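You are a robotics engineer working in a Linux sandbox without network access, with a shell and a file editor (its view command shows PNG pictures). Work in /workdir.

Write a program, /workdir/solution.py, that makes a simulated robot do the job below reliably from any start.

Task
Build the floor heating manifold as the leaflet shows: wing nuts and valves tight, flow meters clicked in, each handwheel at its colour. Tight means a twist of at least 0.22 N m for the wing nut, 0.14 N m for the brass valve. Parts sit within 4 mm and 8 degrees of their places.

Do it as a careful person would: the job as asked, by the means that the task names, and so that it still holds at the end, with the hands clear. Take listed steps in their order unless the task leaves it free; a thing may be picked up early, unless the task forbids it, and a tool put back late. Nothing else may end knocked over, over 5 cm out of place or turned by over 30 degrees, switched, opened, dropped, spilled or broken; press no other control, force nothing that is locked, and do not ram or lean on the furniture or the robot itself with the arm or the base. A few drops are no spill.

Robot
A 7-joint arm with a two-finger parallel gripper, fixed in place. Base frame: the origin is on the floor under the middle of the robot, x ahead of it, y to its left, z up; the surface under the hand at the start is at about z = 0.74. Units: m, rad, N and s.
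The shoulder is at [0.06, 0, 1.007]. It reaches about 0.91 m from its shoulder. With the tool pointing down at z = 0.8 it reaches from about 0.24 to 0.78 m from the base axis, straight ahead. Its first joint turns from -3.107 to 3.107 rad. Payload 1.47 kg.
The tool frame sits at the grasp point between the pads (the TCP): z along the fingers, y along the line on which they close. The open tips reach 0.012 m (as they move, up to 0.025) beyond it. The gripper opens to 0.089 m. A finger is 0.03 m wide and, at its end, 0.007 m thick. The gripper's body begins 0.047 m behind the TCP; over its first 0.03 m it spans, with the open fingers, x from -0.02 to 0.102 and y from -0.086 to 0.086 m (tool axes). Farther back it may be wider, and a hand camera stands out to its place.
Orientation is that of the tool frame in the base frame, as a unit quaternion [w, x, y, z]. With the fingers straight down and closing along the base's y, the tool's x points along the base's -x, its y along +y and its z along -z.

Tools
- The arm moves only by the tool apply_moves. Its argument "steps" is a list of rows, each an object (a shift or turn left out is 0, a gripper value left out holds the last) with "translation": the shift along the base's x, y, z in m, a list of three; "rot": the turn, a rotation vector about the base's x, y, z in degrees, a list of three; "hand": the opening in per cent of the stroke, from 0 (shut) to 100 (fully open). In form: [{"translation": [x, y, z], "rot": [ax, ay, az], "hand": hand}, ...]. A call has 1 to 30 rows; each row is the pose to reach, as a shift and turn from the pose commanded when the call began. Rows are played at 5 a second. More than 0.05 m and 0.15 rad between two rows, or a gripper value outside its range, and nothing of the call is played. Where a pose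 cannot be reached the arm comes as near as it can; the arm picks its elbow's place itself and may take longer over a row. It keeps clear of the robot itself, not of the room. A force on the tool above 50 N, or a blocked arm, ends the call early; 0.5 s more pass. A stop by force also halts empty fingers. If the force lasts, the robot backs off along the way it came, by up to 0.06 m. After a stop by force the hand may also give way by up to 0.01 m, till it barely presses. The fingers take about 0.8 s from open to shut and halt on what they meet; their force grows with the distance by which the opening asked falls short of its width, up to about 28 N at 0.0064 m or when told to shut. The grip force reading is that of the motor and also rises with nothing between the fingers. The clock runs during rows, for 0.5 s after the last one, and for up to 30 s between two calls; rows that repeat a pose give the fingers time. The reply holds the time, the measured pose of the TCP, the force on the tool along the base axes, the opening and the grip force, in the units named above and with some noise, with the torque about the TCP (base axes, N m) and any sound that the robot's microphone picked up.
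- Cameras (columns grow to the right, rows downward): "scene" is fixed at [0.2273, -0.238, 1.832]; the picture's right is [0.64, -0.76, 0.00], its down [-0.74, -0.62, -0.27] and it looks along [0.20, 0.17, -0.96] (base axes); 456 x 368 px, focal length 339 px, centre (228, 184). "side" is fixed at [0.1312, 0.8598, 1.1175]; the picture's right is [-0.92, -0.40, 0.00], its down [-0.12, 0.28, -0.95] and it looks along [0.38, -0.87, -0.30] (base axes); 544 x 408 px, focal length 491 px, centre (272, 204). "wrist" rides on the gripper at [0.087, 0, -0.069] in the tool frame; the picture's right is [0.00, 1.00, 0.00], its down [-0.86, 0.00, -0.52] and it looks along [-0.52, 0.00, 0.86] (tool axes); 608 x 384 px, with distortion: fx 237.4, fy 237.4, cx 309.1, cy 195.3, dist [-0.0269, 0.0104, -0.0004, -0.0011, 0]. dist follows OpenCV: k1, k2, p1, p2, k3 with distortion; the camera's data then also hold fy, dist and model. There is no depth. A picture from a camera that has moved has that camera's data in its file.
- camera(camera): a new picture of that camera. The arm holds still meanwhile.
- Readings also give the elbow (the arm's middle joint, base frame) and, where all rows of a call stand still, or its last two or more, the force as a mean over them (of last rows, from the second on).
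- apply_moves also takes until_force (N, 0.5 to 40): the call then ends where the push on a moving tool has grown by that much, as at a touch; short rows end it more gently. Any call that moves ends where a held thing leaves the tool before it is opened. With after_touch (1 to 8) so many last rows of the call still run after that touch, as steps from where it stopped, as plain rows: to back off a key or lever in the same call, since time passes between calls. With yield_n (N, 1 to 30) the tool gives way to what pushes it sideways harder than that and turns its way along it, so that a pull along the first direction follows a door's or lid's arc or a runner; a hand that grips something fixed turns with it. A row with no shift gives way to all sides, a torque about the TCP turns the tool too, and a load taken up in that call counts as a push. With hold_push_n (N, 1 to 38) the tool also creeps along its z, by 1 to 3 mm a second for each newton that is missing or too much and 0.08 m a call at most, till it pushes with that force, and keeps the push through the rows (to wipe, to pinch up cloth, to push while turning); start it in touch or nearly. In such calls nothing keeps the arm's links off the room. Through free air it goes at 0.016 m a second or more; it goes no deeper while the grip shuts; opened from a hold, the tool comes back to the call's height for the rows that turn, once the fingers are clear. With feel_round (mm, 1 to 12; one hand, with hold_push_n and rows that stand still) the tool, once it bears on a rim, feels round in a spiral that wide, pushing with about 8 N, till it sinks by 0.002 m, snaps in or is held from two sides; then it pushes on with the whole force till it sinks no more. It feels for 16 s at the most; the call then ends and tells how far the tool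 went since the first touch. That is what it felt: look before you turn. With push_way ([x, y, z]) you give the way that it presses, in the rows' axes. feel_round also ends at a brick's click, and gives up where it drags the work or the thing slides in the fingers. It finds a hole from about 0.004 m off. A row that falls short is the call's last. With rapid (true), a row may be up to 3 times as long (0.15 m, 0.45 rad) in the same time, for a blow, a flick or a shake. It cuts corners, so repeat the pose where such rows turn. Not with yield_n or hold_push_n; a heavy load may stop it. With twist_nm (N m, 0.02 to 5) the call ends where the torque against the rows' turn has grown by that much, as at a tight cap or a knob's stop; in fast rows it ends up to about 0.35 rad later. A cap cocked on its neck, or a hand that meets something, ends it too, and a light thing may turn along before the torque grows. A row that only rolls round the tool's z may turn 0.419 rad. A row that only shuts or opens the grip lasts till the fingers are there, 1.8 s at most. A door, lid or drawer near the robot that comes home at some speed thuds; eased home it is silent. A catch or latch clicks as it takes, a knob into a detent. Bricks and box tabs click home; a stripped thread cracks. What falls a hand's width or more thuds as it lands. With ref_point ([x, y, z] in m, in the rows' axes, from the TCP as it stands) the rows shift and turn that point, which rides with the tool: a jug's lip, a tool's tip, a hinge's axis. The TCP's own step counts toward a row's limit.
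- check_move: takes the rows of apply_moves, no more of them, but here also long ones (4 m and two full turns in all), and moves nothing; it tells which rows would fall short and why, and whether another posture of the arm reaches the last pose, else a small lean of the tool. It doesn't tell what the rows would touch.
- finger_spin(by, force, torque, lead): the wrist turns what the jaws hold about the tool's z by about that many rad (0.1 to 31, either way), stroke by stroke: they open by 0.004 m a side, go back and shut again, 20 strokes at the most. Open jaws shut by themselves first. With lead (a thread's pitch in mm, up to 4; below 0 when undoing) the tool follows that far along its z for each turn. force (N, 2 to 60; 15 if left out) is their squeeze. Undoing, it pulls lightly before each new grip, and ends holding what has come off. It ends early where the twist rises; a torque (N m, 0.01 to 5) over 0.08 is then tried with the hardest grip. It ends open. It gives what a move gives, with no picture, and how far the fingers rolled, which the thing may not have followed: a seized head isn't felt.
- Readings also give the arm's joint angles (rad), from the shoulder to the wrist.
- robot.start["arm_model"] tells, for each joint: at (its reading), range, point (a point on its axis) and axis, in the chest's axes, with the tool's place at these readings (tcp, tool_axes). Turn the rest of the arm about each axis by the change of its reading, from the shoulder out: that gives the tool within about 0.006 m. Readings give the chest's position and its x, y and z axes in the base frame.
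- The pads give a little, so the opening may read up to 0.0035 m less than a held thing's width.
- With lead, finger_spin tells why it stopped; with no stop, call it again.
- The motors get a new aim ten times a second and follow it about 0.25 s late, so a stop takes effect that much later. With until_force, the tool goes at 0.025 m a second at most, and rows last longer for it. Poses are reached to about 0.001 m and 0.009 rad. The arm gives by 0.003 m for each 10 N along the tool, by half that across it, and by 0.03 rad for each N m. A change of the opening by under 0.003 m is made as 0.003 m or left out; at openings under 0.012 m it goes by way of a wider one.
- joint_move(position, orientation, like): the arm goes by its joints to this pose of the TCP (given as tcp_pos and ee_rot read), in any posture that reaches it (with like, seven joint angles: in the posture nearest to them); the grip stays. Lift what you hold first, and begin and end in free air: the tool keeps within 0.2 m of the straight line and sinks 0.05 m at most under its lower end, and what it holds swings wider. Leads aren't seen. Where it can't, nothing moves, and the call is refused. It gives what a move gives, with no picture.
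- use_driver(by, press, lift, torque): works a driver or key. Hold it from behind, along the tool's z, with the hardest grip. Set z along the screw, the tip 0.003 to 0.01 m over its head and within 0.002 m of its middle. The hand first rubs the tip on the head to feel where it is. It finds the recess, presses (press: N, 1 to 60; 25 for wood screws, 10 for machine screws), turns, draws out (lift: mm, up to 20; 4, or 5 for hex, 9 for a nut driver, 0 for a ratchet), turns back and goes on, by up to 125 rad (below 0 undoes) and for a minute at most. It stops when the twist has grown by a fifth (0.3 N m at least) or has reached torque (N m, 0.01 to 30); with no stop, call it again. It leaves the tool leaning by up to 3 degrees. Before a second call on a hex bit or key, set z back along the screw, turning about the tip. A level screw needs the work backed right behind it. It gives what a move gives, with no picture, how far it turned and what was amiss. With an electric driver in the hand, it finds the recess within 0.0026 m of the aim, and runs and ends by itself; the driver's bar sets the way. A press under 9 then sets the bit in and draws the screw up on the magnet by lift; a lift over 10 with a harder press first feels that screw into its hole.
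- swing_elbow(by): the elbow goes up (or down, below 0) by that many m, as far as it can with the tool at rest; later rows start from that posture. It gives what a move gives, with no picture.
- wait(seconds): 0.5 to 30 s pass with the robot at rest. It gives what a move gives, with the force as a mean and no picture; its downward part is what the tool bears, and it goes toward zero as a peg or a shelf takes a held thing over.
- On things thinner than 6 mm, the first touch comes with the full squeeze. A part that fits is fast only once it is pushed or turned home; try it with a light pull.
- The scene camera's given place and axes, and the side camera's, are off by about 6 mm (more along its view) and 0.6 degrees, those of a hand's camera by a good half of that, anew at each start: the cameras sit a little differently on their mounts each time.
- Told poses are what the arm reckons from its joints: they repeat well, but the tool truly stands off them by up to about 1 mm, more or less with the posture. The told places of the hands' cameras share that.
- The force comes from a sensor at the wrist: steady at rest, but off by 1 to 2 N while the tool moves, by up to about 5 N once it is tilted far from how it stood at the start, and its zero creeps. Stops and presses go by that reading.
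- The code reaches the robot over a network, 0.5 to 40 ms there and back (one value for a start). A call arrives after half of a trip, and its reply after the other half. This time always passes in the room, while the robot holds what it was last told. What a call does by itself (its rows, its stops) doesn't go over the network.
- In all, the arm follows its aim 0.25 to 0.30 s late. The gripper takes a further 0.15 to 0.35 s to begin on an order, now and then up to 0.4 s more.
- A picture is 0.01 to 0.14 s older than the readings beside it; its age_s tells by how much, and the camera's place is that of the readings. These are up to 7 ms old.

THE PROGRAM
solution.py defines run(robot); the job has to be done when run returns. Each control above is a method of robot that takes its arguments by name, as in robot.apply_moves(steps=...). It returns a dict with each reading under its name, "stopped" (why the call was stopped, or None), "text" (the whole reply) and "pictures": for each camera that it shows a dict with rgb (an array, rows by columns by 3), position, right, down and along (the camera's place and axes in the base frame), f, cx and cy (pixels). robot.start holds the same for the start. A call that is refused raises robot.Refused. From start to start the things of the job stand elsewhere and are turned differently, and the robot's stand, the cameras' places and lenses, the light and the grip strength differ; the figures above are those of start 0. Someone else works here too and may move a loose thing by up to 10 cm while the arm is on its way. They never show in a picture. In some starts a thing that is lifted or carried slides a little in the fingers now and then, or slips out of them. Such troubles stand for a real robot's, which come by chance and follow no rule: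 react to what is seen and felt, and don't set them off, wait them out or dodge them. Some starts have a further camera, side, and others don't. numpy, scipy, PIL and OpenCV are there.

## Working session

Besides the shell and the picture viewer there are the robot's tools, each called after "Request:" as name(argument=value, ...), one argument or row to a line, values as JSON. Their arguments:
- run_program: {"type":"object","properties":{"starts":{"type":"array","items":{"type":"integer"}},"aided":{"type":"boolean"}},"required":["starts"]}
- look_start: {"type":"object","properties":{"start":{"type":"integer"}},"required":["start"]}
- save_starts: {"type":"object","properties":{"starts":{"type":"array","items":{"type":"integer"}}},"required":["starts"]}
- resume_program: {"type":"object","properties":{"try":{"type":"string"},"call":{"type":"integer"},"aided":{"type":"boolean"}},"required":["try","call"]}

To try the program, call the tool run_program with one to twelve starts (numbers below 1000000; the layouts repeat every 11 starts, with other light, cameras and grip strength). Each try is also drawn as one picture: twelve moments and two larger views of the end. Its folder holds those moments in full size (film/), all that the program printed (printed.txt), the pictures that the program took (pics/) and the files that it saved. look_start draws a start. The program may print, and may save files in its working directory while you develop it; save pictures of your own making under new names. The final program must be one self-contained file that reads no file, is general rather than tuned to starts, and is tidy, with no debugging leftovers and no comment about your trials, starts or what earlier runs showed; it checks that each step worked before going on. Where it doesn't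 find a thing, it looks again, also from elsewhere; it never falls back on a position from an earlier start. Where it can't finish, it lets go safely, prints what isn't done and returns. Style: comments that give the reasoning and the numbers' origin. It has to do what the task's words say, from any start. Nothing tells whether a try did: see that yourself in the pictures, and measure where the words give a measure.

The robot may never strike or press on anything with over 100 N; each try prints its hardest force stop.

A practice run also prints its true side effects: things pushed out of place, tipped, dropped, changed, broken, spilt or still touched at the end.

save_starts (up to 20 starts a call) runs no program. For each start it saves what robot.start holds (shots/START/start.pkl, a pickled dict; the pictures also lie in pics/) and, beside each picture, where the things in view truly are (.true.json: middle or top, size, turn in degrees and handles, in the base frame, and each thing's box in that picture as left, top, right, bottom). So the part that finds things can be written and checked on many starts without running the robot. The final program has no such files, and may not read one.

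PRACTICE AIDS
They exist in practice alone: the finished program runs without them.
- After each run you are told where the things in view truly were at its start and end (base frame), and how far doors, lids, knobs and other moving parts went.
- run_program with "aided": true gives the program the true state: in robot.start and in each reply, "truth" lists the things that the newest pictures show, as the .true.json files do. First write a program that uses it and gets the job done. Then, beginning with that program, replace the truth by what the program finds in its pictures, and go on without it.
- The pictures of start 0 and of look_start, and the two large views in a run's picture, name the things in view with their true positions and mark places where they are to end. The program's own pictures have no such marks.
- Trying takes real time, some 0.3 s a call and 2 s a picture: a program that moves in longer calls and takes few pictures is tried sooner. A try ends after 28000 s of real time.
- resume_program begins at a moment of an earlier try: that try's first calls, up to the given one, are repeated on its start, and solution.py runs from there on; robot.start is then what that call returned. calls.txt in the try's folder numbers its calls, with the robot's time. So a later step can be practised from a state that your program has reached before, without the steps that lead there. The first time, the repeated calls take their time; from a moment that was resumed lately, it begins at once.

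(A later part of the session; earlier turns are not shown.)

```bash
cd /workdir && cat src/d_match.py src/e_find.py
```

```text
# ---------------------------------------------------------------- matching shapes to pictures

# Seen from the table's colour, each material lies along a ray in the plane of the two log colour ratios:
# its direction and spread in degrees, and the distance from which on a pixel counts as that material.
HUES = {STEEL: (128, 50, 0.12), PAPER: (128, 50, 0.12), GLASS: (95, 80, 0.09), BRASS: (-79, 22, 0.27),
        RED: (-4, 34, 0.38), BLUE: (130, 28, 0.5), YELLOW: (-88, 15, 0.5), GREEN: (-160, 35, 0.35),
        ORANGE: (-57, 22, 0.45), PURPLE: (72, 28, 0.4)}


def ramp(x):
    return np.clip(x + 0.5, 0, 1)


def read_picture(view, table_colour):
    """Gives the view its maps: how much each pixel looks like each material, and its edges by direction."""
    smooth = cv2.GaussianBlur(view.rgb, (0, 0), 0.7)
    colour = log_colour(smooth)
    a, b = np.moveaxis(colour[..., :2] - table_colour, -1, 0)
    light = colour[..., 2] - np.median(colour[:len(colour) * 3 // 5, :, 2])
    hue, distance = np.arctan2(b, a) / DEG, np.hypot(a, b)
    looks = np.zeros((12,) + a.shape, np.float32)
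    for material, (direction, spread, least) in HUES.items():
        looks[material] = ramp(2 - 2 * np.abs(wrap(hue - direction, 360)) / spread) * ramp(1.2 * (distance / least - 1))
    looks[[STEEL, PAPER, GLASS]] *= ramp(colour[..., 2] * 2 - 7.6)  # the black fingers have no colour either
    looks[[STEEL, PAPER]] *= ramp(5 - 10 * distance)
    looks[BRASS] = np.maximum(looks[BRASS], 0.6 * ramp(4 * (light - 0.7)))  # a gleam on brass is white
    looks[YELLOW] *= 0.5 + 0.5 * ramp(3 * (distance + 0.8 * light - 0.7))  # brass that strong in colour is dark
    looks[WOOD] = ramp(-14 * (a + 0.6 * b + 0.04)) * ramp(4 - 8 * distance)
    looks[TABLE] = ramp(3 - 30 * distance)
    view.looks = looks

    # The edge maps are 1 on an edge's crest however strong it is, and hold twice its normal's angle.
    gx, gy = (cv2.Sobel(np.log(smooth + 25), cv2.CV_32F, *order, scale=1 / 8) for order in ((1, 0), (0, 1)))
    xx, yy, xy = (gx * gx).sum(2), (gy * gy).sum(2), (gx * gy).sum(2)
    crest = cv2.dilate(xx + yy, np.ones((3, 3), np.uint8)) + 0.004
    view.ridges = np.dstack([(xx - yy) / crest, 2 * xy / crest])
    return view


class Sighting:
    """What a view should show of a thing at about its pose: its faces, its edges and a rim of background."""

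    def __init__(self, view, thing, others=(), most=260):
        self.view, shape, pose = view, thing.shape, thing.pose
        eye = pose.inv()(view.camera.p)

        def towards_eye(points):
            return (eye - points) / norm(eye - points, axis=1)[:, None]

        def thin(chosen, limit):
            chosen = np.flatnonzero(chosen)
            return chosen[np.linspace(0, len(chosen) - 1, min(limit, len(chosen))).astype(int)], max(1, len(chosen) / limit)

        points, normals, materials = shape.faces
        rays = towards_eye(points)
        facing = (normals * rays).sum(1)
        # Steel that mirrors the table has the table's colour.
        mirrors = (materials == STEEL) & ((2 * facing[:, None] * normals - rays) @ pose.R[2] < 0.1)
        k, share = thin((facing > 0.1) & ~mirrors, most)
        faces, face_materials, areas = points[k], materials[k], facing[k] * share * shape.spacing ** 2

        points, tangents, one, other, lengths, materials = shape.edges
        rays = towards_eye(points)
        front_one, front_other = (one * rays).sum(1) > 0, (other * rays).sum(1) > 0
        outline = front_one != front_other
        k, share = thin(outline | (front_one & front_other & ((one * other).sum(1) < 0.6)), most)
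        outward = np.cross(tangents[k], rays[k])
        lengths = lengths[k] * share * norm(outward, axis=1) * np.where(outline[k], 1, 0.6)
        outward *= (np.sign((outward * (one + other)[k]).sum(1)) / (norm(outward, axis=1) + 1e-9))[:, None]
        edges, tangents, outline = points[k], tangents[k], outline[k]
        rim = edges[outline] + outward[outline] * max(2.5 * MM, shape.spacing)

        points = np.vstack([faces, edges, rim])
        role = np.repeat([0, 1, 2], [len(faces), len(edges), len(rim)])
        seen = ~shape.hides(eye, np.where(role[:, None] == 2, 2 * points - eye, points))
        weight = np.r_[areas, lengths, lengths[outline]] * seen
        # A small piece of another material, like a band or a stem, tells more than its area.
        weight[role == 0] /= (np.bincount(face_materials, weight[role == 0], 12) + 2e-5)[face_materials] ** 0.65
        weight[role == 0] *= np.where(np.isin(face_materials, (RED, BLUE)), 2.5, 1)
        whole = np.array([weight[role == r].sum() for r in range(3)]) + 1e-12
        seen &= view.shows(pose(points), others)
        self.share = weight[seen & (role == 1)].sum() / whole[1]
        self.points, self.role, self.weight = pose(points[seen]), role[seen], (weight / whole[role])[seen]
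        self.material = np.r_[face_materials, materials[k], materials[k][outline]][seen]
        on_edge = self.points[self.role == 1]
        along = view.project(on_edge + tangents[seen[role == 1]] @ pose.R.T * MM) - view.project(on_edge)
        angle = 2 * np.arctan2(along[:, 0], -along[:, 1])
        self.normals = np.c_[np.cos(angle), np.sin(angle)]

    def scores(self, turns, shifts):
        """How well the picture agrees after each of these moves of the thing: about 1 at best, 0 for bare table."""
        if not len(self.points):
            return np.zeros(len(shifts))
        pixels = self.view.project(self.points @ turns.transpose(0, 2, 1) + shifts[:, None]).astype(np.float32)
        rows, columns = self.view.rgb.shape[:2]
        stacked = np.stack([pixels[..., 0], np.clip(pixels[..., 1], 0, rows - 1) + rows * self.material], -1)
        looks = cv2.remap(self.view.looks.reshape(-1, columns), stacked.astype(np.float32), None, cv2.INTER_LINEAR)
        score = looks @ (self.weight * np.array([0.6, 0, -0.4])[self.role])
        if len(self.normals):
            ridges = cv2.remap(self.view.ridges, np.ascontiguousarray(pixels[:, self.role == 1]), None, cv2.INTER_LINEAR)
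            score += 0.8 * (ridges * self.normals).sum(2) @ self.weight[self.role == 1]
        return score


def fit(thing, views, others, freedom, rounds=5, tries=60):
    """Moves the thing to where the views show it best, and returns its score and how many views' worth was seen.

    Each row of freedom is a turn about the thing's middle and a shift, by about as much as it may be off.
    The search draws moves at random and narrows in on the best of them."""
    sightings = [s for s in (Sighting(view, thing, others) for view in views) if s.share > 0.15]
    if not sightings:
        return 0.0, 0.0
    middle, random = thing.middle, np.random.default_rng(0)
    weights = np.array([1 / norm(s.view.camera.p - middle) for s in sightings])
    weights /= weights @ [max(s.share, 0.6) for s in sightings]

    def scores(steps):
        moves = steps @ freedom
        turns = Rotation.from_rotvec(moves[:, :3]).as_matrix()
        shifts = middle - turns @ middle + moves[:, 3:]
        return weights @ [s.scores(turns, shifts) for s in sightings] - 0.004 * (steps ** 2).sum(1)

    mean, spread = np.zeros(len(freedom)), np.ones(len(freedom))
    for _ in range(rounds):
        steps = np.vstack([mean, mean + spread * random.standard_normal((tries, len(mean)))])
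        best = steps[np.argsort(-scores(steps))[:max(4, tries // 10)]]
        rank = 1 / np.arange(1, len(best) + 1)
        mean = np.average(best, 0, rank)
        spread = 0.7 * np.sqrt(np.average((best - mean) ** 2, 0, rank)) + 0.3 * spread
    move = mean @ freedom
    thing.pose = thing.pose.turned(move[:3], middle).shifted(move[3:])
    return scores(mean[None])[0], sum(s.share for s in sightings)


def scan(thing, views, others, way, reach):
    """Tries the thing every 10 mm along a way, and moves it to the best place that no other takes. Returns the gain."""
    steps = sorted(range(-int(reach / 0.01), int(reach / 0.01) + 1), key=abs)
    rivals = [Thing(thing.kind, thing.pose.shifted(way * 0.01 * step)) for step in steps]
    rivals[1:] = [rival for rival in rivals[1:] if all(norm(rival.middle - t.middle) > 18 * MM for t in others)]
    scores = [fit(rival, views, others, np.r_[0, 0, 0, way * 3 * MM][None], 2, 30)[0] for rival in rivals]
    thing.pose = rivals[np.argmax(scores)].pose
    return max(scores) - scores[0]


def on_table(shift, angle):
    """The freedom of a thing that rests on the table."""
    return np.array([np.r_[0, 0, 0, X * shift], np.r_[0, 0, 0, Y * shift], np.r_[Z * angle, 0, 0, 0]])


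# ---------------------------------------------------------------- finding things

def lying(angle, roll=0):
    return turn(X * angle * DEG) @ turn(Z * roll * DEG)


# The ways in which each kind can rest on a flat top, and after how many degrees its look from above repeats.
RESTS = {
    "meter": [(lying(99), 360), (np.eye(3), 0)],
    "valve": [(lying(90), 360), (np.eye(3), 60)],
    "nut": [(lying(90), 360), (np.eye(3), 180)],
    "wheel": [(np.eye(3), 0), (lying(90), 180)],
    "strap": [(np.eye(3), 180)],
    "bar": [(np.eye(3), 360)],
    "rack": [(np.eye(3), 180)],
}
RACK_HOLES = np.array([(x, y, 9) for x in (-81, -27, 27, 81) for y in (-30, 30)]) * MM


def family(kind):
    return kind.split()[-1]


def sunk(thing, others):
    """How deep the thing reaches into one of the others."""
    near = [o for o in others if norm(o.middle - thing.middle) < o.shape.radius + thing.shape.radius]
    points = np.vstack([thing.shape.skin] + [hull.points.mean(0) for hull in thing.shape.hulls])
    return -min([0] + [o.shape.distance((o.pose.inv() @ thing.pose)(points)).min() for o in near])


class Search:
    """Looks for things in a set of views, within a rectangle of the board's frame."""

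    def __init__(self, views, board, things, low=(-0.65, -0.36), high=(0.7, 0.42)):
        self.views, self.board, self.things, self.low, self.high = views, board, things, np.array(low), np.array(high)

    def grid(self, height, cell):
        x, y = np.meshgrid(*(np.arange(a, b, cell) for a, b in zip(self.low, self.high)))
        return self.board(np.stack([x, y, np.full_like(x, height)], -1))

    def plan(self, material, height, cell):
        """How much the level at this height looks like the material, from above; unseen places count as 0."""
        points, total, weight = self.grid(height, cell), 0, 0.3
        for view in self.views:
            looks = view.sample(view.looks[material], points)
            seen = view.sample(np.ones_like(view.looks[0]), points) > 0.99
            seen[seen] = view.shows(points[seen])
            # Nothing counts that a known thing hides, nor what has the leaflet right behind it.
            telling = seen & (looks > 0.2)
            beyond = view.on_level(view.project(points[telling]), self.board.p[2] - 10 * MM) if telling.any() else points[telling]
            seen[telling] = (view.shows(points[telling], self.things)
                             & view.shows(beyond, [t for t in self.things if t.kind == "leaflet"]))
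            total, weight = total + looks * seen, weight + seen
        return (total / weight).astype(np.float32)

    def guesses(self, kind, rest, period, count):
        """Poses at which the upper faces of the resting shape correlate best with the plans."""
        shape = SHAPES[kind]
        points, normals, materials = shape.faces
        lift = Z * -(shape.corners @ rest[2]).min() - rest @ shape.middle * [1, 1, 0]
        top = (normals @ rest[2] > 0.3) & ~shape.hides(rest[2] * 5, points)
        points, areas, materials = points[top] @ rest.T + lift, normals[top] @ rest[2], materials[top]
        cell = max(2.5 * MM, shape.spacing)
        half = int(shape.radius / cell) + 9
        plans = {m: self.plan(m, points[materials == m, 2].mean(), cell) for m in set(materials)}
        angles = np.arange(0, period or 1, max(4, min(20, 0.4 / shape.radius))) * DEG
        response = []
        for angle in angles:
            at = np.round(points @ turn(Z * angle)[:2].T / cell).astype(int) + half
            total = 0
            for m, plan in plans.items():
                kernel = np.zeros((2 * half + 1,) * 2, np.float32)
                np.add.at(kernel, tuple(at[materials == m].T[::-1]), areas[materials == m])
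                kernel = cv2.GaussianBlur(kernel, (0, 0), 0.8) - cv2.GaussianBlur(kernel, (0, 0), 4)
                total = total + cv2.filter2D(plan, -1, kernel / areas[materials == m].sum() ** 0.5)
            response.append(total)
        response, poses = np.array(response), []
        cells = np.dstack(np.meshgrid(*map(np.arange, response.shape[:0:-1])))
        spot = np.maximum(7.5, 0.8 * np.abs(points[:, :2]).max(0) / cell)
        for _ in range(count):
            k, row, column = np.unravel_index(response.argmax(), response.shape)
            place = Pose(turn(Z * angles[k]), np.r_[self.low + cell * np.array([column, row]), 0])
            poses.append(self.board @ place @ Pose(rest, lift))
            # The same spot stays open for a clearly different turn: ends are easily mixed up from above.
            alike = np.abs(wrap(angles - angles[k], (period or 360) * DEG)) < 70 * DEG
            offsets = (cells - (column, row)) @ turn(Z * angles[k])[:2, :2]
            response[alike[:, None, None] & (np.abs(offsets) < spot).all(2)] = -np.inf
        return poses

    def find(self, kind, count=1, least=0.42):
        """The good matches of this kind that stand clear of the known things; count is how many are expected."""
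        trials = []
        for rest, period in RESTS[family(kind)]:
            for pose in self.guesses(kind, rest, period, 3 + 3 * count if period == 360 else 2 + 2 * count):
                thing = Thing(kind, pose)
                thing.pose = pose.shifted(Z * self.support(thing.middle))
                trials.append((thing, on_table(4 * MM, min(0.25, 8 * MM / thing.shape.radius))))
        for rack in [t for t in self.things if t.kind == "rack" and kind in ("meter", "valve")]:
            trials += [(Thing(kind, rack.pose @ Pose(turn(Z * np.pi / 2), hole)), on_table(0.7 * MM, 0.3))
                       for hole in RACK_HOLES]
        for thing, freedom in trials:
            solid = [t for t in self.things if t.kind != "rack" or not self.in_rack(thing)]
            thing.score = fit(thing, self.best_views(thing), solid, freedom)[0]
        found = []
        for thing in sorted((t for t, _ in trials if t.score > 0.6 * least), key=lambda t: -t.score):
            if all(norm(thing.middle - t.middle) > 15 * MM for t in found):
                thing.score = self.settle(thing)
                if thing.score > least and sunk(thing, [t for t in self.things + found if t.kind != "rack"]) < 5 * MM:
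                    found.append(thing)
        return found

    def leaflet(self):
        """The leaflet, by its lower edge: paper just behind the edge, table before it and beyond its ends."""
        cell = 5 * MM
        plan, trials = self.plan(PAPER, 0, cell), []
        kernel = np.zeros((121, 121), np.float32)
        kernel[54:66, 10:111], kernel[60:66, 18:103] = -1, 1
        for angle in range(-40, 41, 2):
            turned = cv2.warpAffine(kernel, cv2.getRotationMatrix2D((60, 60), -angle, 1), (121, 121))
            response = cv2.filter2D(plan, -1, turned / (kernel > 0).sum(), borderType=cv2.BORDER_CONSTANT)
            response[:int(-self.low[1] / cell)] = -1  # it stands behind the board
            trials.append((response.max(), angle, cv2.minMaxLoc(response)[3]))
        score, angle, at = max(trials)
        thing = Thing("leaflet", self.board @ Pose(turn(Z * angle * DEG), np.r_[self.low + cell * np.array(at), 0]), False)
        thing.score = score
        return [thing] if score > 0.25 else []

    def table_top(self):
        """Places 25 mm apart, and how far each lies within what surely is table.

        That is the hull of the things and of the places that look like bare table for 50 mm all round."""
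        bare = self.grid(0, 5 * MM)[cv2.blur(self.plan(TABLE, 0, 5 * MM), (21, 21)) > 0.68]
        known = np.vstack([bare[::7]] + [t.middle for t in self.things if t.kind != "leaflet"])
        places, sides = self.grid(0, 25 * MM).reshape(-1, 3), ConvexHull(known[:, :2]).equations
        margins = -(places[:, :2] @ sides[:, :2].T + sides[:, 2]).max(1)
        return places[margins > 0], margins[margins > 0]

    def best_views(self, thing, count=3):
        views = [v for v in self.views if v.shows(thing.middle[None])[0]]
        return sorted(views, key=lambda v: norm(v.camera.p - thing.middle))[:count]

    def support(self, point):
        """The height of the wooden top under this point, 0 on the bare table."""
        for thing in self.things:
            if thing.kind in ("board", "rack") and thing.shape.distance(thing.pose.inv()(point)[None] * [1, 1, 0])[0] <= 0:
                return thing.shape.hulls[0].max_bound[2]
        return 0.0

    def in_rack(self, thing):
        return any(t.kind == "rack" and norm(t.pose(RACK_HOLES) - thing.pose.p, axis=1).min() < 4 * MM
                   for t in self.things)

    def settle(self, thing):
        """Refines the pose; a part may also lean on something, if that fits clearly better."""
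        views, others = self.best_views(thing), [t for t in self.things if t is not thing]
        angle = min(0.1, 2.5 * MM / thing.shape.radius)
        score = fit(thing, views, others, on_table(1.5 * MM, angle))[0]
        if len(views) < 2 or thing.kind == "rack" or self.in_rack(thing):
            return score
        leaning = Thing(thing.kind, thing.pose)
        for size in 2, 1.5, 0.7:
            fit(leaning, views, others, size * np.diag([angle] * 3 + [1.5 * MM] * 3), 6, 90)
        under_table = self.board.p[2] - leaning.pose(thing.shape.corners)[:, 2].min()
        leaning.pose = leaning.pose.shifted(Z * max(0, under_table))
        better = fit(leaning, views, others, on_table(1.5 * MM, angle))[0]
        if better < score + 0.09:
            return score
        thing.pose = leaning.pose
        return better - 0.05
```

```bash
cd /workdir && cat src/f_arm.py src/g_bench.py
```

```text
# ---------------------------------------------------------------- the arm

STROKE = 0.089


class Arm:
    """The robot's controls, and what its last reply told."""

    def __init__(self, robot):
        self.robot, self.kinematics = robot, Kinematics(robot.start)
        self.read(robot.start)

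    def read(self, reply):
        self.pose, self.joints = tool_pose(reply), np.array(reply["joint angles"])
        self.opening, self.stopped, self.text = reply["opening"], bool(reply["stopped"]), reply["text"]
        self.force, self.torque = np.array(reply["contact_force"]), np.array(reply["wrist_torque"])

    def step(self, shift=0 * Z, spin=0 * Z, pace=30 * MM, **guards):
        """A straight move in rows of at most pace, the last one twice to come to rest. Tells whether it was stopped."""
        rolls = norm(shift) < MM and norm(np.cross(spin, self.pose.R[:, 2])) < 0.02 * norm(spin)
        count = int(np.ceil(max(1, norm(shift) / pace, norm(spin) / (0.4 if rolls else 0.14))))
        for done in range(0, count, 29):
            parts = np.arange(1, min(29, count - done) + 1) / count
            rows = [{"translation": (shift * k).tolist(), "rot": (spin * k / DEG).tolist()} for k in (*parts, parts[-1])]
            self.read(self.robot.apply_moves(steps=rows, **guards))
            if self.stopped:
                break
        return self.stopped

    def reach(self, target, within=3 * MM, **options):
        """Goes straight to the pose. The joints move in jerks of about 1 mm, so it may take another pass or two."""
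        for _ in range(3):
            shift, spin = target.p - self.pose.p, turn_vector(target.R @ self.pose.R.T)
            if norm(shift) < within and norm(spin) < 0.012:
                return
            if self.step(shift, spin, **options):
                raise Trouble("the hand was stopped on its way")
        if norm(target.p - self.pose.p) > within + 1.5 * MM:
            raise Trouble("the arm falls short")

    def swing(self, path):
        """Follows a path of joint angles: in one go, or by rows where the robot finds no way of its own."""
        poses = [self.kinematics.forward(q)[0] for q in path]
        x, y, z, w = Rotation.from_matrix(poses[-1].R).as_quat()
        try:
            self.read(self.robot.joint_move(position=poses[-1].p.tolist(), orientation=[w, x, y, z], like=path[-1].tolist()))
        except self.robot.Refused:
            for pose in poses[2::2]:
                self.reach(pose, 10 * MM)
        if self.stopped:
            raise Trouble("the hand was stopped on its way")

    def raise_elbow(self):
        """In straight moves the arm picks its elbow's place itself, and may get near the limit of its first joint."""
        if abs(self.joints[2]) > 0.15:
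            self.read(self.robot.swing_elbow(by=0.1))

    def fingers(self, opening):
        self.read(self.robot.apply_moves(steps=[{"hand": 100 * min(1.0, opening / STROKE)}, {}]))


class Obstacles:
    """The table's top and points on the surfaces of things, to measure clearances against."""

    def __init__(self, table, things=(), points=np.zeros((0, 3))):
        self.table, self.points = table, np.vstack([points] + [t.pose(t.shape.skin) for t in things])

    def distances(self, shape, pose, most):
        local = pose.inv()(self.points)
        near = ((local > shape.corners.min(0) - most) & (local < shape.corners.max(0) + most)).all(1)
        distances = np.full(len(local), most)
        distances[near] = shape.distance(local[near])
        return distances

    def around(self, shape, pose, within):
        return Obstacles(self.table, points=self.points[self.distances(shape, pose, within) < within])

    def gap(self, shape, pose, most=30 * MM):
        """The room between the shape at this pose and the things."""
        return self.distances(shape, pose, most).min(initial=most)

    def height(self, shape, pose):
        return pose(shape.corners)[:, 2].min() - self.table

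    def arm_gap(self, joints):
        """The room round forearm and wrist, taken as 60 mm thick about the line through their joints."""
        line = np.vstack([np.linspace(joints[3], joints[5], 8), np.linspace(joints[5], joints[6], 3)])
        return cdist(line, self.points[::10]).min(initial=line[:, 2].min() - self.table) - 60 * MM


def hand(opening):
    return hand_shape(round(opening / MM))


# ---------------------------------------------------------------- the bench

# The hand camera in the tool's frame, as the robot's data give it; it looks straight down at a tilt of -31 degrees.
CAMERA = Pose(np.array([[0, 1, 0], [-0.856, 0, -0.517], [-0.517, 0, 0.856]]).T, (0.087, 0, -0.069))
PARTS = {"rack": 1, "red bar": 1, "blue bar": 1, "strap": 2, **{f"{name} wheel": 1 for name in WHEEL_COLOURS},
         "meter": 4, "valve": 4, "nut": 2}
# The least score that counts as a find: plain bright shapes match better than glass and gleaming metal do.
LEAST = {"rack": 0.8, "bar": 0.58, "strap": 0.8, "wheel": 0.72, "meter": 0.52, "valve": 0.46, "nut": 0.55}
# From 0.36 m up the camera sees 0.9 x 0.4 m, so these places round the board cover the bench with a wide overlap.
SURVEY = [(-0.33, 0, 0), (0, -0.12, 0), (0.3, -0.12, 0), (0.36, 0.05, 0), (0.15, 0.12, 0)]


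class Bench:
    """What stands on the table, as the hand camera has seen it, and safe ways through it."""

    def __init__(self, arm):
        self.arm, self.kinematics = arm, arm.kinematics
        self.table, self.mount, self.table_colour = 0.74, Pose(), None
        self.things, self.held, self.grasp = [], None, None
        self.failures = []  # where a part was and how the hand stood in each try that went wrong

    def others(self, thing):
        return [t for t in self.things if t is not thing]

    def neighbours(self, things):
        """The other loose parts within a hand's width of these."""
        return [t for t in self.things if t.loose and t.kind != "rack" and t not in things
                and any(norm(t.middle - other.middle) < t.shape.radius + 60 * MM for other in things)]

    def obstacles(self, but=None):
        return Obstacles(self.table, self.others(but or self.held))

    def inward(self, point):
        return heading(self.kinematics.points[0] - point)

    # ------------------------------------------------------------ moving

    def room(self, obstacles, joints):
        """The clearance of arm, hand and load from the things, and the height of hand and load over the table."""
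        tool, points, _ = self.kinematics.forward(joints)
        solids = [(hand(self.arm.opening), tool)]
        if self.held:
            solids.append((self.held.shape, tool @ self.grasp.tool.inv()))
        return (min(obstacles.arm_gap(points), *(obstacles.gap(*solid) for solid in solids)),
                min(obstacles.height(*solid) for solid in solids))

    def raised(self, pose, height):
        """The pose lifted to this height, and drawn in if it is out of reach there; with its joint angles."""
        postures = [self.arm.joints, None] if pose is self.arm.pose else [None]
        if pose is self.arm.pose and pose.p[2] > self.table + height:
            return pose, self.arm.joints
        inward = turn(Z * self.inward(pose.p)) @ X
        for draw, posture in product(range(0, 200, 25), postures):
            lifted = pose.shifted(Z * max(0, self.table + height - pose.p[2]) + inward * draw * MM)
            joints = self.kinematics.solve(lifted, posture)
            if joints is not None:
                return lifted, joints
        return None, None

    def travel(self, target):
        """Goes up, over and down to the pose, on the lowest way that clears everything.

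        75 mm over the table also clears loose parts that have been moved since they were seen."""
        obstacles = self.obstacles()
        for height in 0.11, 0.14, 0.17, 0.2, 0.24, 0.29, 0.35:
            (leave, first), (arrive, last) = self.raised(self.arm.pose, height), self.raised(target, height)
            if leave and arrive:
                path = np.linspace(first, last, 3 + 2 * int(np.abs(last - first).max() / 0.2))
                if all(gap > 22 * MM and over > 75 * MM for gap, over in (self.room(obstacles, q) for q in path)):
                    self.arm.reach(leave)
                    self.arm.swing(path)
                    return self.arm.reach(target, pace=15 * MM)
        raise Trouble("there is no clear way")

    # ------------------------------------------------------------ looking

    def look(self):
        picture = self.arm.robot.camera(camera="wrist")["pictures"]["wrist"]
        view = View(picture, self.mount, self.arm.pose, self.arm.opening)
        if self.held:
            self.held.pose = self.arm.pose @ self.grasp.tool.inv()
        return view if self.table_colour is None else read_picture(view, self.table_colour)

    def gaze(self, point, sides, count=None):
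        """Views of the point from the first count of these sides that the arm can take.

        A side is the camera's azimuth (0: looking at the robot), the hand's tilt and the distance."""
        views, obstacles = [], self.obstacles()
        for azimuth, tilt, distance in sides:
            R = tool_axes(self.inward(point) + azimuth * DEG, tilt * DEG)
            pose = Pose(R, point - R @ CAMERA(Z * distance))
            joints = self.kinematics.solve(pose)
            if len(views) != count and joints is not None and min(self.room(obstacles, joints)) > 25 * MM:
                try:
                    self.travel(pose)
                    views.append(self.look())
                except Trouble:
                    pass
        return views

    def survey(self, azimuth=0):
        sides = [(azimuth, -31, 0.36), (azimuth, -20, 0.33), (0, -31, 0.36), (180 - 30, 0, 0.36)]
        return [view for place in SURVEY for view in self.gaze(self.board(place), sides, 1)]

    def find_board(self):
        start = self.arm.robot.start["pictures"]
        board = spot_board(View(start["wrist"], Pose()), self.table) or spot_board(View(start["scene"], Pose()), self.table)
        for distance, azimuth in product((0.5, 0.65), (40, 0, 80, -40, -80)):
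            if board is None:
                # From 0.45 m the fingers stay above the leaflet, wherever that stands.
                for view in self.gaze(turn(Z * azimuth * DEG) @ X * distance + Z * self.table, [(0, -20, 0.45)]):
                    board = spot_board(view, self.table)
        if board is None:
            raise Hopeless("the board is not in sight")
        return board

    def measure_board(self):
        """Measures the board and the camera's mount. Returns the close views of the board and those of the bench."""
        sides = [(0, -31, 0.3), (0, 0, 0.24), (-70, -5, 0.22), (-135, -20, 0.26), (70, -5, 0.22), (135, -20, 0.26)]
        for aside in 0, 25, -25:
            close = self.gaze(self.board((0, -0.02, BOARD_TOP * MM)), np.add(sides, (aside, 0, 0)))
            wide = self.survey(aside)
            fitted = min(len(close), len(wide)) > 2 and calibrate(close + wide[1::3], self.board)
            if fitted:
                self.board, self.mount = fitted
                return close, wide
        raise Hopeless("the board cannot be measured")

    def take_stock(self):
        """Finds and measures the board, reads its colour labels and finds all parts."""
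        self.board = self.find_board()
        for view in self.gaze(self.board.p, [(0, -31, 0.36)]):
            self.board = spot_board(view, self.table) or self.board
        # Until the leaflet has been seen, the hand keeps out of the whole space behind the board.
        self.things = [Thing("board", self.board, False)]
        self.things += [Thing("leaflet", self.board @ Pose(p=(x, 0.19, 0)), False) for x in (-0.2, 0.2)]
        close, wide = self.measure_board()
        self.table, self.things[0].pose = self.board.p[2], self.board
        beside = self.board(np.array(list(product(np.r_[-500:-190:10, 190:500:10], range(-150, 150, 10), [0]))) * MM)
        colours = []
        for view in wide:
            view.camera = view.told @ self.mount
            colours.append(view.sample(log_colour(view.rgb), beside[None])[0][view.shows(beside)])
        self.table_colour = np.median(np.vstack(colours), 0)[:2]
        for view in close + wide:
            read_picture(view, self.table_colour)
        self.colours = self.read_labels(close)
        self.things[1:] = Search(wide, self.board, self.things[:1]).leaflet() or self.things[1:]
        self.update(wide)
        if self.missing():
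            self.update(wide + self.survey(60))
        self.places, self.margins = Search(wide, self.board, self.things).table_top()

    def read_labels(self, views):
        """The colour of the label before each station."""
        patches = self.board(np.array([[(x + d, y, BOARD_TOP) for d in range(-16, 17, 2)] for x, y, *_ in LABELS[2:]]) * MM)
        likeness = {name: sum(view.sample(view.looks[colour], patches).mean(1) for view in views)
                    for name, colour in WHEEL_COLOURS.items()}
        return max(permutations(likeness), key=lambda names: sum(likeness[name][i] for i, name in enumerate(names)))

    def missing(self):
        counts = {kind: count - sum(t.kind == kind for t in self.things) for kind, count in PARTS.items()}
        return {kind: count for kind, count in counts.items() if count}

    def forget(self, things):
        self.things[:] = [t for t in self.things if t not in things]

    def update(self, views):
        """Forgets the loose things that these views do not show in their places, and finds those that are missing."""
        search = Search(views, self.board, self.things)
        for thing in [t for t in self.things if t.loose]:
            solid = [t for t in self.others(thing) if t.kind != "rack" or not search.in_rack(thing)]
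            score, seen = self.locate(thing, search.best_views(thing), solid, on_table(1.5 * MM, 0.03))
            if seen > 0.7 and score < 0.6 * LEAST[family(thing.kind)]:
                self.forget([thing])
        for kind, count in self.missing().items():
            found = search.find(kind, count, LEAST[family(kind)])
            self.things += sorted(found, key=lambda t: 0.05 * len(self.failed(t)) - t.score)[:count]

    def failed(self, thing):
        """The hand's attitudes in the tries that went wrong at this thing's place."""
        return [R for place, R in self.failures if norm(place - thing.middle) < 15 * MM]

    def search(self, kind, near):
        """Looks for a part: round the place where it was last, then over the whole bench, then from other sides."""
        sides = [(0, -31, 0.3), (70, -10, 0.28), (-70, -10, 0.28), (150, 0, 0.3), (-150, 0, 0.3), (150, 15, 0.36)]
        self.arm.fingers(STROKE)
        views = self.gaze(np.r_[near[:2], self.table], sides, 3)
        for azimuth in None, 0, 60, -60:
            if azimuth is not None:
                views += self.survey(azimuth)
            self.update(views)
            if kind not in self.missing():
                return

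    def locate(self, thing, views, others, freedom):
        """Measures a part near its known place. Strap and bars match fairly well even when moved along their length."""
        if thing.is_long:
            fit(thing, views, others, freedom)
            scan(thing, views, others, thing.length, 0.1)
        fit(thing, views, others, freedom, tries=90)
        return fit(thing, views, others, 0.4 * freedom, tries=90)

    def confirm(self, thing):
        """Measures a part from where the hand stands. Tells whether it is there."""
        view, others = self.look(), [t for t in self.others(thing) if t.kind != "rack"]
        angle = min(0.15, 3 * MM / thing.shape.radius)
        if thing.upright:
            angle = {"valve": 0.3, "meter": 0, "wheel": 0}.get(family(thing.kind), angle)
        freedom, rolls = on_table(3 * MM, angle), thing.kind == "nut" and not thing.upright
        if rolls:
            freedom = np.vstack([freedom, np.r_[0.2 * thing.pose.R[:, 2], 0, 0, 0]])
        score, seen = self.locate(thing, [view], others, freedom)
        if rolls:
            axis = thing.pose.R[:, 2]
            wings = unit(np.cross(Z, axis))
            thing.pose = Pose(np.array([wings, np.cross(axis, wings), axis]).T, thing.pose.p)
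        # The fingers shade the part, so it scores less than in the open; bare table scores about 0.
        return score > 0.7 * LEAST[family(thing.kind)] * min(1, seen / 0.6)

    def hold_as(self, seen):
        self.held.pose, self.grasp = seen.pose, self.grasp._replace(tool=seen.pose.inv() @ self.arm.pose)
        return True

    def grasp_is_off(self):
        """Whether the part was moved along the pads between the last look and the grip; the grasp is then set right."""
        view, held, way = self.look(), self.held, unit(np.cross(self.arm.pose.R[:, 1], Z))
        seen, others = Thing(held.kind, held.pose), [t for t in self.others(held) if t.kind != "rack"]
        gain = scan(seen, [view], others, way, np.ptp(held.pose(held.shape.corners) @ way) / 2 + 12 * MM)
        return gain > 0.12 and norm(seen.middle - held.middle) > 9 * MM and self.hold_as(seen)

    def load_has_slid(self):
        """Whether the held part has clearly slid or turned between the pads; the grasp is then set right.

        A part that has not moved is matched to 2 mm across the line of sight and to 5 degrees, and gains little.
        Strap and bars are too featureless along their length for this, and are never turned over anyway."""
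        if self.held.is_long:
            return False
        view, held, axis = self.look(), self.held, self.arm.pose.R[:, 1]
        seen, ray = Thing(held.kind, held.pose), unit(held.middle - view.camera.p)
        freedom = np.array([np.r_[0, 0, 0, np.cross(axis, ray) * 2 * MM], np.r_[0, 0, 0, ray * MM],
                            np.r_[axis * min(0.08, 5 * MM / held.shape.radius), 0, 0, 0]])
        before, _, after = (fit(seen, [view], [], size * freedom, tries=90)[0] for size in (0, 1.5, 0.4))
        slide, tilt = norm(np.cross(seen.middle - held.middle, ray)), norm(turn_vector(seen.pose.R @ held.pose.R.T))
        return after > before + 0.16 and (slide > 2 * MM or tilt > 5 * DEG) and self.hold_as(seen)

    def drift(self, thing, view):
        """How far a fixed thing seems to have moved, which is what the arm's reckoning is off in this posture."""
        seen = Thing(thing.kind, thing.pose)
        for size in 1, 0.4:
            score, share = fit(seen, [view], self.others(thing), size * on_table(1.2 * MM, 0), tries=90)
        return (seen.pose.p - thing.pose.p) * (score > 0.6 and share > 0.4)
```

```bash
cd /workdir && cat src/h_plan.py
```

```text
# ---------------------------------------------------------------- planning grasps

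# A pinch: the point between the pads and the direction in which they close, in the part's frame; the width there,
# and how far the fingertips may pass that point (mm); whether the part can be built in by it.
Pinch = namedtuple("Pinch", "middle closing width depths builds")


def round_about(height, width, depths, builds, angles=range(0, 180, 15)):
    return [Pinch(Z * height, turn(Z * a * DEG) @ X, width, depths, builds) for a in angles]


ANY_DEPTH = (9, 7, 5, 3.5)
PINCHES = {
    "bar": [Pinch(Z * 7, Y, 34, (10, 7, 4, 1), True)],
    "strap": [Pinch(Z * 2.5 + Y * y, X, 22, (6,), y == 0) for y in (0, -25, 25, -50, 50)],
    "nut": [Pinch(Z * 5.5, Y, 16, (3.5,), True), Pinch(Z * 15.5, X, 42, (8.2, 5), False),
            Pinch(Z * 10.5, Z, 21, ANY_DEPTH, False)],
    # Held by its glass, a meter bears with its collar on the fingertips and cannot slip under the push.
    "meter": round_about(34, 15.5, (6,), True) + round_about(20.5, 25, ANY_DEPTH, False)
             + [Pinch(Z * 28.5, Z, 57, ANY_DEPTH, False)],
    "valve": round_about(14.5, 23.4, (5, 3.5), True, (30, 90, 150)) + round_about(14.5, 27, ANY_DEPTH, False, (0, 60, 120))
             + [Pinch(Z * 19, Z, 38, ANY_DEPTH, False)],
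    "wheel": round_about(13, 30, ANY_DEPTH, True) + [Pinch(Z * 11, Z, 22, ANY_DEPTH, False)],
}
# How far a part may lean when it is let go: a third of the angle at which it would topple from its foot.
LEAN = {"meter": 6, "valve": 9, "nut": 18, "wheel": 15, "strap": 0, "bar": 0}
HOVER = 55 * MM

Grasp = namedtuple("Grasp", "tool width opening")  # the tool's pose in the part's frame
Plan = namedtuple("Plan", "cost thing grasp purpose")  # the purpose is to build, to stand or to lay the part


class Planner:
    """Chooses the next part and grasp: into its seat at once, or to a free spot where a better grasp can follow.

    A lying part is taken from the side and stood up; one that is hemmed in or far off is first laid nearer."""

    def __init__(self, bench):
        self.bench, self.kinematics = bench, bench.kinematics
        self.obstacles = None  # the surroundings of the part in question

    def strain(self, tool):
        """What it costs that a pose is near the arm's limits: infinite where it is out of reach."""
        q = self.kinematics.solve(tool)
        if q is None:
            return np.inf
        # Arm swung far round, elbow stretched or folded, forearm twisted, wrist straight or bent back, hand wound up.
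        excess = [abs(q[0]) - 1.55, 0.8 - q[3], q[3] - 2.9, abs(q[4]) - 1.8, 0.3 - q[5], abs(q[6]) - 2.7]
        return 4 * np.maximum(0, excess).sum()

    def options(self, thing):
        """Each way to point the fingers at each pinch whose pads would be about level: its cost and what it is good for.

        Each further regrasp costs 10, more than any awkwardness."""
        kind, failed = family(thing.kind), self.bench.failed(thing)
        for pinch, sign in product(PINCHES[kind], (1, -1)):
            y = sign * thing.pose.R @ pinch.closing
            z = unit(y * y[2] - Z + 1e-9 * X)
            for tilt in np.arange(-50, 51, 5) * DEG if abs(y[2]) < np.sin(33 * DEG) else ():
                R = turn(y * tilt) @ np.array([np.cross(y, z), y, z]).T
                slant = np.arccos(np.clip(-R[:, 2] @ thing.pose.R[:, 2], -1, 1))
                cost = abs(tilt) + 4 * abs(y[2]) + abs(wrap(heading(-R[:, 0]) - self.bench.inward(thing.middle))) / 8
                cost += norm(pinch.middle[:2]) / 25 + 2 * sum(norm(turn_vector(R @ F.T)) < 0.3 for F in failed)
                if pinch.builds and slant < (50 if kind in ("bar", "strap") else 2.6) * DEG:
                    yield cost, thing, "build", pinch, R
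                if len(pinch.depths) > 1 or thing.upright:
                    if slant < 92 * DEG:
                        yield cost + 10, thing, "stand", pinch, R
                    if not thing.upright and len(RESTS[kind]) > 1:
                        yield cost + 20, thing, "lay", pinch, R

    def best(self, things, seat):
        """The cheapest plan for one of these parts, or None."""
        surroundings, best = {thing: self.bench.obstacles(thing) for thing in things}, None
        for cost, thing, purpose, pinch, R in sorted(chain(*map(self.options, things)), key=lambda option: option[0]):
            if best and cost > best.cost - 0.3:
                break
            self.obstacles = surroundings[thing]
            grasps = list(islice(self.grasps(thing, pinch, R, purpose), 4))
            if grasps:
                extra, grasp, attitude = min(grasps, key=lambda g: g[0])
                tool = thing.pose @ grasp.tool
                cost += extra + self.strain(tool) + self.strain(tool.back(HOVER)) + self.strain(tool.shifted(Z * 25 * MM))
                if cost < (best.cost if best else np.inf) and self.fits(tool, grasp.width, 0):
                    goal = self.seat_for(thing, grasp, seat) if purpose == "build" else self.spot_for(thing, grasp, attitude)
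                    best = Plan(cost, thing, grasp, purpose) if goal else best
        return best

    def grasps(self, thing, pinch, R, purpose):
        """The places of the pinch on the pads, and the openings, with which the hand fits in; the surest first."""
        middle, width, near = thing.pose(pinch.middle * MM), pinch.width * MM, None
        places = [(abs(shift) / 8 + (max(pinch.depths) - depth) / (1 if thing.kind == "nut" else 5), shift, depth)
                  for shift, depth in product((0,) if purpose == "build" else (0, -3, 3, -6, 6, -9, 9), pinch.depths)]
        for cost, shift, depth in sorted(places):
            tool = Pose(R, middle - R @ (shift * MM, 0, fingertip(width) - depth * MM))
            floor, held = self.obstacles.height(hand(width), tool), thing.pose.inv() @ tool
            # A lying nut may have rolled on its hub till a wing touches the table: there the tips have to brush it.
            brushes = thing.kind == "nut" and depth > 8 and floor > -0.5 * MM
            if floor < 1.2 * MM and not brushes:
                continue
            lean, attitude = (0, None) if purpose == "build" else self.set_down(thing, held, width, purpose)
            if lean is None:
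                continue
            if near is None:
                if self.kinematics.solve(tool) is None:
                    return
                near, itself = self.obstacles.around(hand(width + 10 * MM), tool, 20 * MM), Obstacles(0, [thing])
            for play in 7 * MM, 4.5 * MM, 3 * MM:
                opened = hand(width + 2 * play)
                gap = min(near.gap(opened, tool, 5 * MM), near.height(opened, tool) + 2 * MM)
                if gap > (2.5 * MM if play > 3 * MM else 1.2 * MM):
                    gap = min(gap, near.gap(hand(width), tool, 5 * MM), self.obstacles.gap(opened, tool.back(25 * MM), 5 * MM))
                    if gap > 1.2 * MM and itself.gap(hand(width + 3 * MM), tool, MM) > 0.4 * MM:
                        cost += 5 * lean + max(0, 2 - floor / MM) * (not brushes) + 4 * MM / gap + 4 * MM / min(play, 5 * MM) - 1.6
                        yield cost, Grasp(held, width, width + 2 * play), attitude
                    break

    def set_down(self, thing, held, width, purpose):
        """The part's lean and its attitude on the table, such that the hand stays above the table; or None."""
        if purpose == "lay":
            axis, closing = thing.pose.R[:, 2], (thing.pose @ held).R[:, 1]
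            pivots = [unit(np.cross(Z, axis))] if abs(axis[2]) < 0.95 else [closing, -closing]  # it may be upside down
            polar = np.arccos(np.clip(axis[2], -1, 1))
            choices = [(0, turn(pivot * (np.arccos(rest[2, 2]) - polar)) @ thing.pose.R) for pivot in pivots
                       for rest, _ in RESTS[family(thing.kind)] if rest[2, 2] < 0.9 and not thing.upright]
        else:
            pivot = unit(np.cross(Z, held.R[:, 2]) + 1e-9 * X)
            choices = ((lean, turn(pivot * lean)) for lean in np.arange(0, LEAN[family(thing.kind)] + 1, 3) * DEG)
        for lean, R in choices:
            attitude = Pose(R, -Z * (thing.shape.corners @ R[2]).min())
            if all(Obstacles(0).height(hand(width + play), attitude @ held) > 1.2 * MM for play in (0, 12 * MM)):
                return lean, attitude
        return None, None

    def fits(self, tool, opening, margin):
        """Whether arm and hand can stand at this pose."""
        joints = self.kinematics.solve(tool)
        return (joints is not None and self.obstacles.arm_gap(self.kinematics.forward(joints)[1]) > 15 * MM
                and self.obstacles.gap(hand(opening), tool) > margin)

    def seat_for(self, thing, grasp, seat):
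        """The seat, turned as the part's symmetry allows. What is to be screwed starts with the wrist wound back."""
        kind = family(thing.kind)
        goals = [seat.turned(Z * a * DEG) for a in range(0, 360, {"bar": 360, "strap": 180}.get(kind, 20))]
        wanted = self.bench.inward(seat.p) + (120 * DEG if kind in ("nut", "valve") else 0)
        for goal in sorted(goals, key=lambda g: abs(wrap(heading(-(g @ grasp.tool).R[:, 0]) - wanted))):
            tool = goal @ grasp.tool
            if self.strain(tool) + self.strain(tool.shifted(Z * HOVER)) < 2.5 and self.fits(tool, grasp.width + 8 * MM, 0.5 * MM):
                return goal
        return None

    def spot_for(self, thing, grasp, attitude):
        """A pose on the bare table: at an easy reach, with room round it, and not where it could roll off the edge."""
        bench, shoulder, spots = self.bench, self.kinematics.points[0], self.bench.places
        taken = np.vstack([self.obstacles.points[::5]] + [place for place, _ in bench.failures])
        free = cKDTree(taken[:, :2]).query(spots[:, :2])[0] - thing.shape.radius
        reach, swing = norm((spots - shoulder)[:, :2], axis=1), np.abs(heading((spots - shoulder).T))
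        worth = np.minimum(free, 0.06) + 0.8 * np.minimum(bench.margins, 0.07)
        worth -= 0.3 * np.abs(reach - 0.53) + 0.08 * np.maximum(0, swing - 1.1)
        chosen = []
        for k in np.argsort(-worth):
            if len(chosen) < 12 and free[k] > 15 * MM and all(norm(spots[k] - spot) > 45 * MM for spot in chosen):
                chosen.append(spots[k])
        # The yaw is that of the camera, for a lying part in the grasp that is to stand it up.
        # With the camera looking across the arm, the wrist stays high even where the hand lies low.
        lies = attitude.R[2, 2] < 0.5
        camera = attitude.R[:, 2] if lies else (attitude @ grasp.tool).R[:, 0]
        yaws = np.array([90, -90, 60, -60, 120, -120, 30, -30, 0]) * DEG
        for most, spot, yaw in chain(product((0.05, 0.7), chosen, yaws[:6]), product([0.7], chosen, yaws[6:])):
            goal = Pose(turn(Z * (bench.inward(spot) + yaw - heading(-camera))), spot) @ attitude
            tools = [goal @ grasp.tool, (goal @ grasp.tool).back(HOVER).shifted(Z * 0.03)]
            tools += [Pose(tool_axes(bench.inward(spot) + yaw, 20 * DEG), spot + Z * 25 * MM)] * int(lies)
            if all(self.strain(tool) < most and self.fits(tool, grasp.opening, 10 * MM) for tool in tools):
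                return goal
        return None

    def resting_place(self, purposes):
        """Where and how the held part can be put down, by the first of these purposes that its grasp allows."""
        bench, thing = self.bench, self.bench.held
        self.obstacles = bench.obstacles()
        attitudes = [self.set_down(thing, bench.grasp.tool, bench.grasp.width, purpose)[1] for purpose in purposes]
        R = bench.arm.pose.R @ bench.grasp.tool.R.T
        as_it_is = Pose(R, -Z * (thing.shape.corners @ R[2]).min())
        for attitude in filter(None, attitudes + [as_it_is]):
            goal = self.spot_for(thing, bench.grasp, attitude)
            if goal:
                return goal
        return None

    def shove(self, things):
        """Where no grasp fits: a sweep of the shut fingers that brings a part out. The part, the start and the shift.

        The tips sweep just over the table, or over the board or the rack where the part lies against one of them."""
        options = []
        for thing, angle in product(things, np.arange(0, 360, 15) * DEG):
            obstacles, way = self.bench.obstacles(thing), turn(Z * angle) @ X
            rooms = [obstacles.gap(thing.shape, thing.pose.shifted(way * d * MM), 25 * MM) for d in (0, 10, 25, 40)]
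            stays_on_table = norm((self.bench.places - thing.middle - way * 0.04)[:, :2], axis=1).min() < 25 * MM
            if min(rooms) > min(rooms[0], 0) - 1.5 * MM and stays_on_table:
                options.append((rooms[-1] + rooms[1] + 5 * MM * np.cos(angle - self.bench.inward(thing.middle)), thing, way))
        for _, thing, way in sorted(options, key=lambda option: -option[0]):
            self.obstacles, itself = self.bench.obstacles(thing), Obstacles(0, [thing])
            outward = turn(Z * self.bench.inward(thing.middle)) @ Y
            for height, tilt, side in product((2, 13.5, 17.5), (0, 12, 24, 36), (90, -90)):
                R = turn(outward * tilt * DEG) @ tool_axes(heading(way) + side * DEG)
                through = Pose(R, thing.middle).back(fingertip(0))
                through = through.shifted(Z * (height * MM - self.obstacles.height(hand(0), through)))
                run_up = next(d for d in np.arange(10, 200, 2) * MM if itself.gap(hand(0), through.shifted(-way * d)) > 3 * MM)
                start = through.shifted(-way * run_up)
                tools = [start.back(HOVER), start.back(15 * MM)] + [start.shifted(way * d * MM) for d in (0, 15, 30, 45)]
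                if (itself.gap(hand(0), through) < -2.5 * MM and all(self.fits(tool, 0, 1.5 * MM) for tool in tools)
                        and all(norm(turn_vector(R @ F.T)) > 0.3 for F in self.bench.failed(thing))):
                    return thing, start, way * 45 * MM
        return None
```

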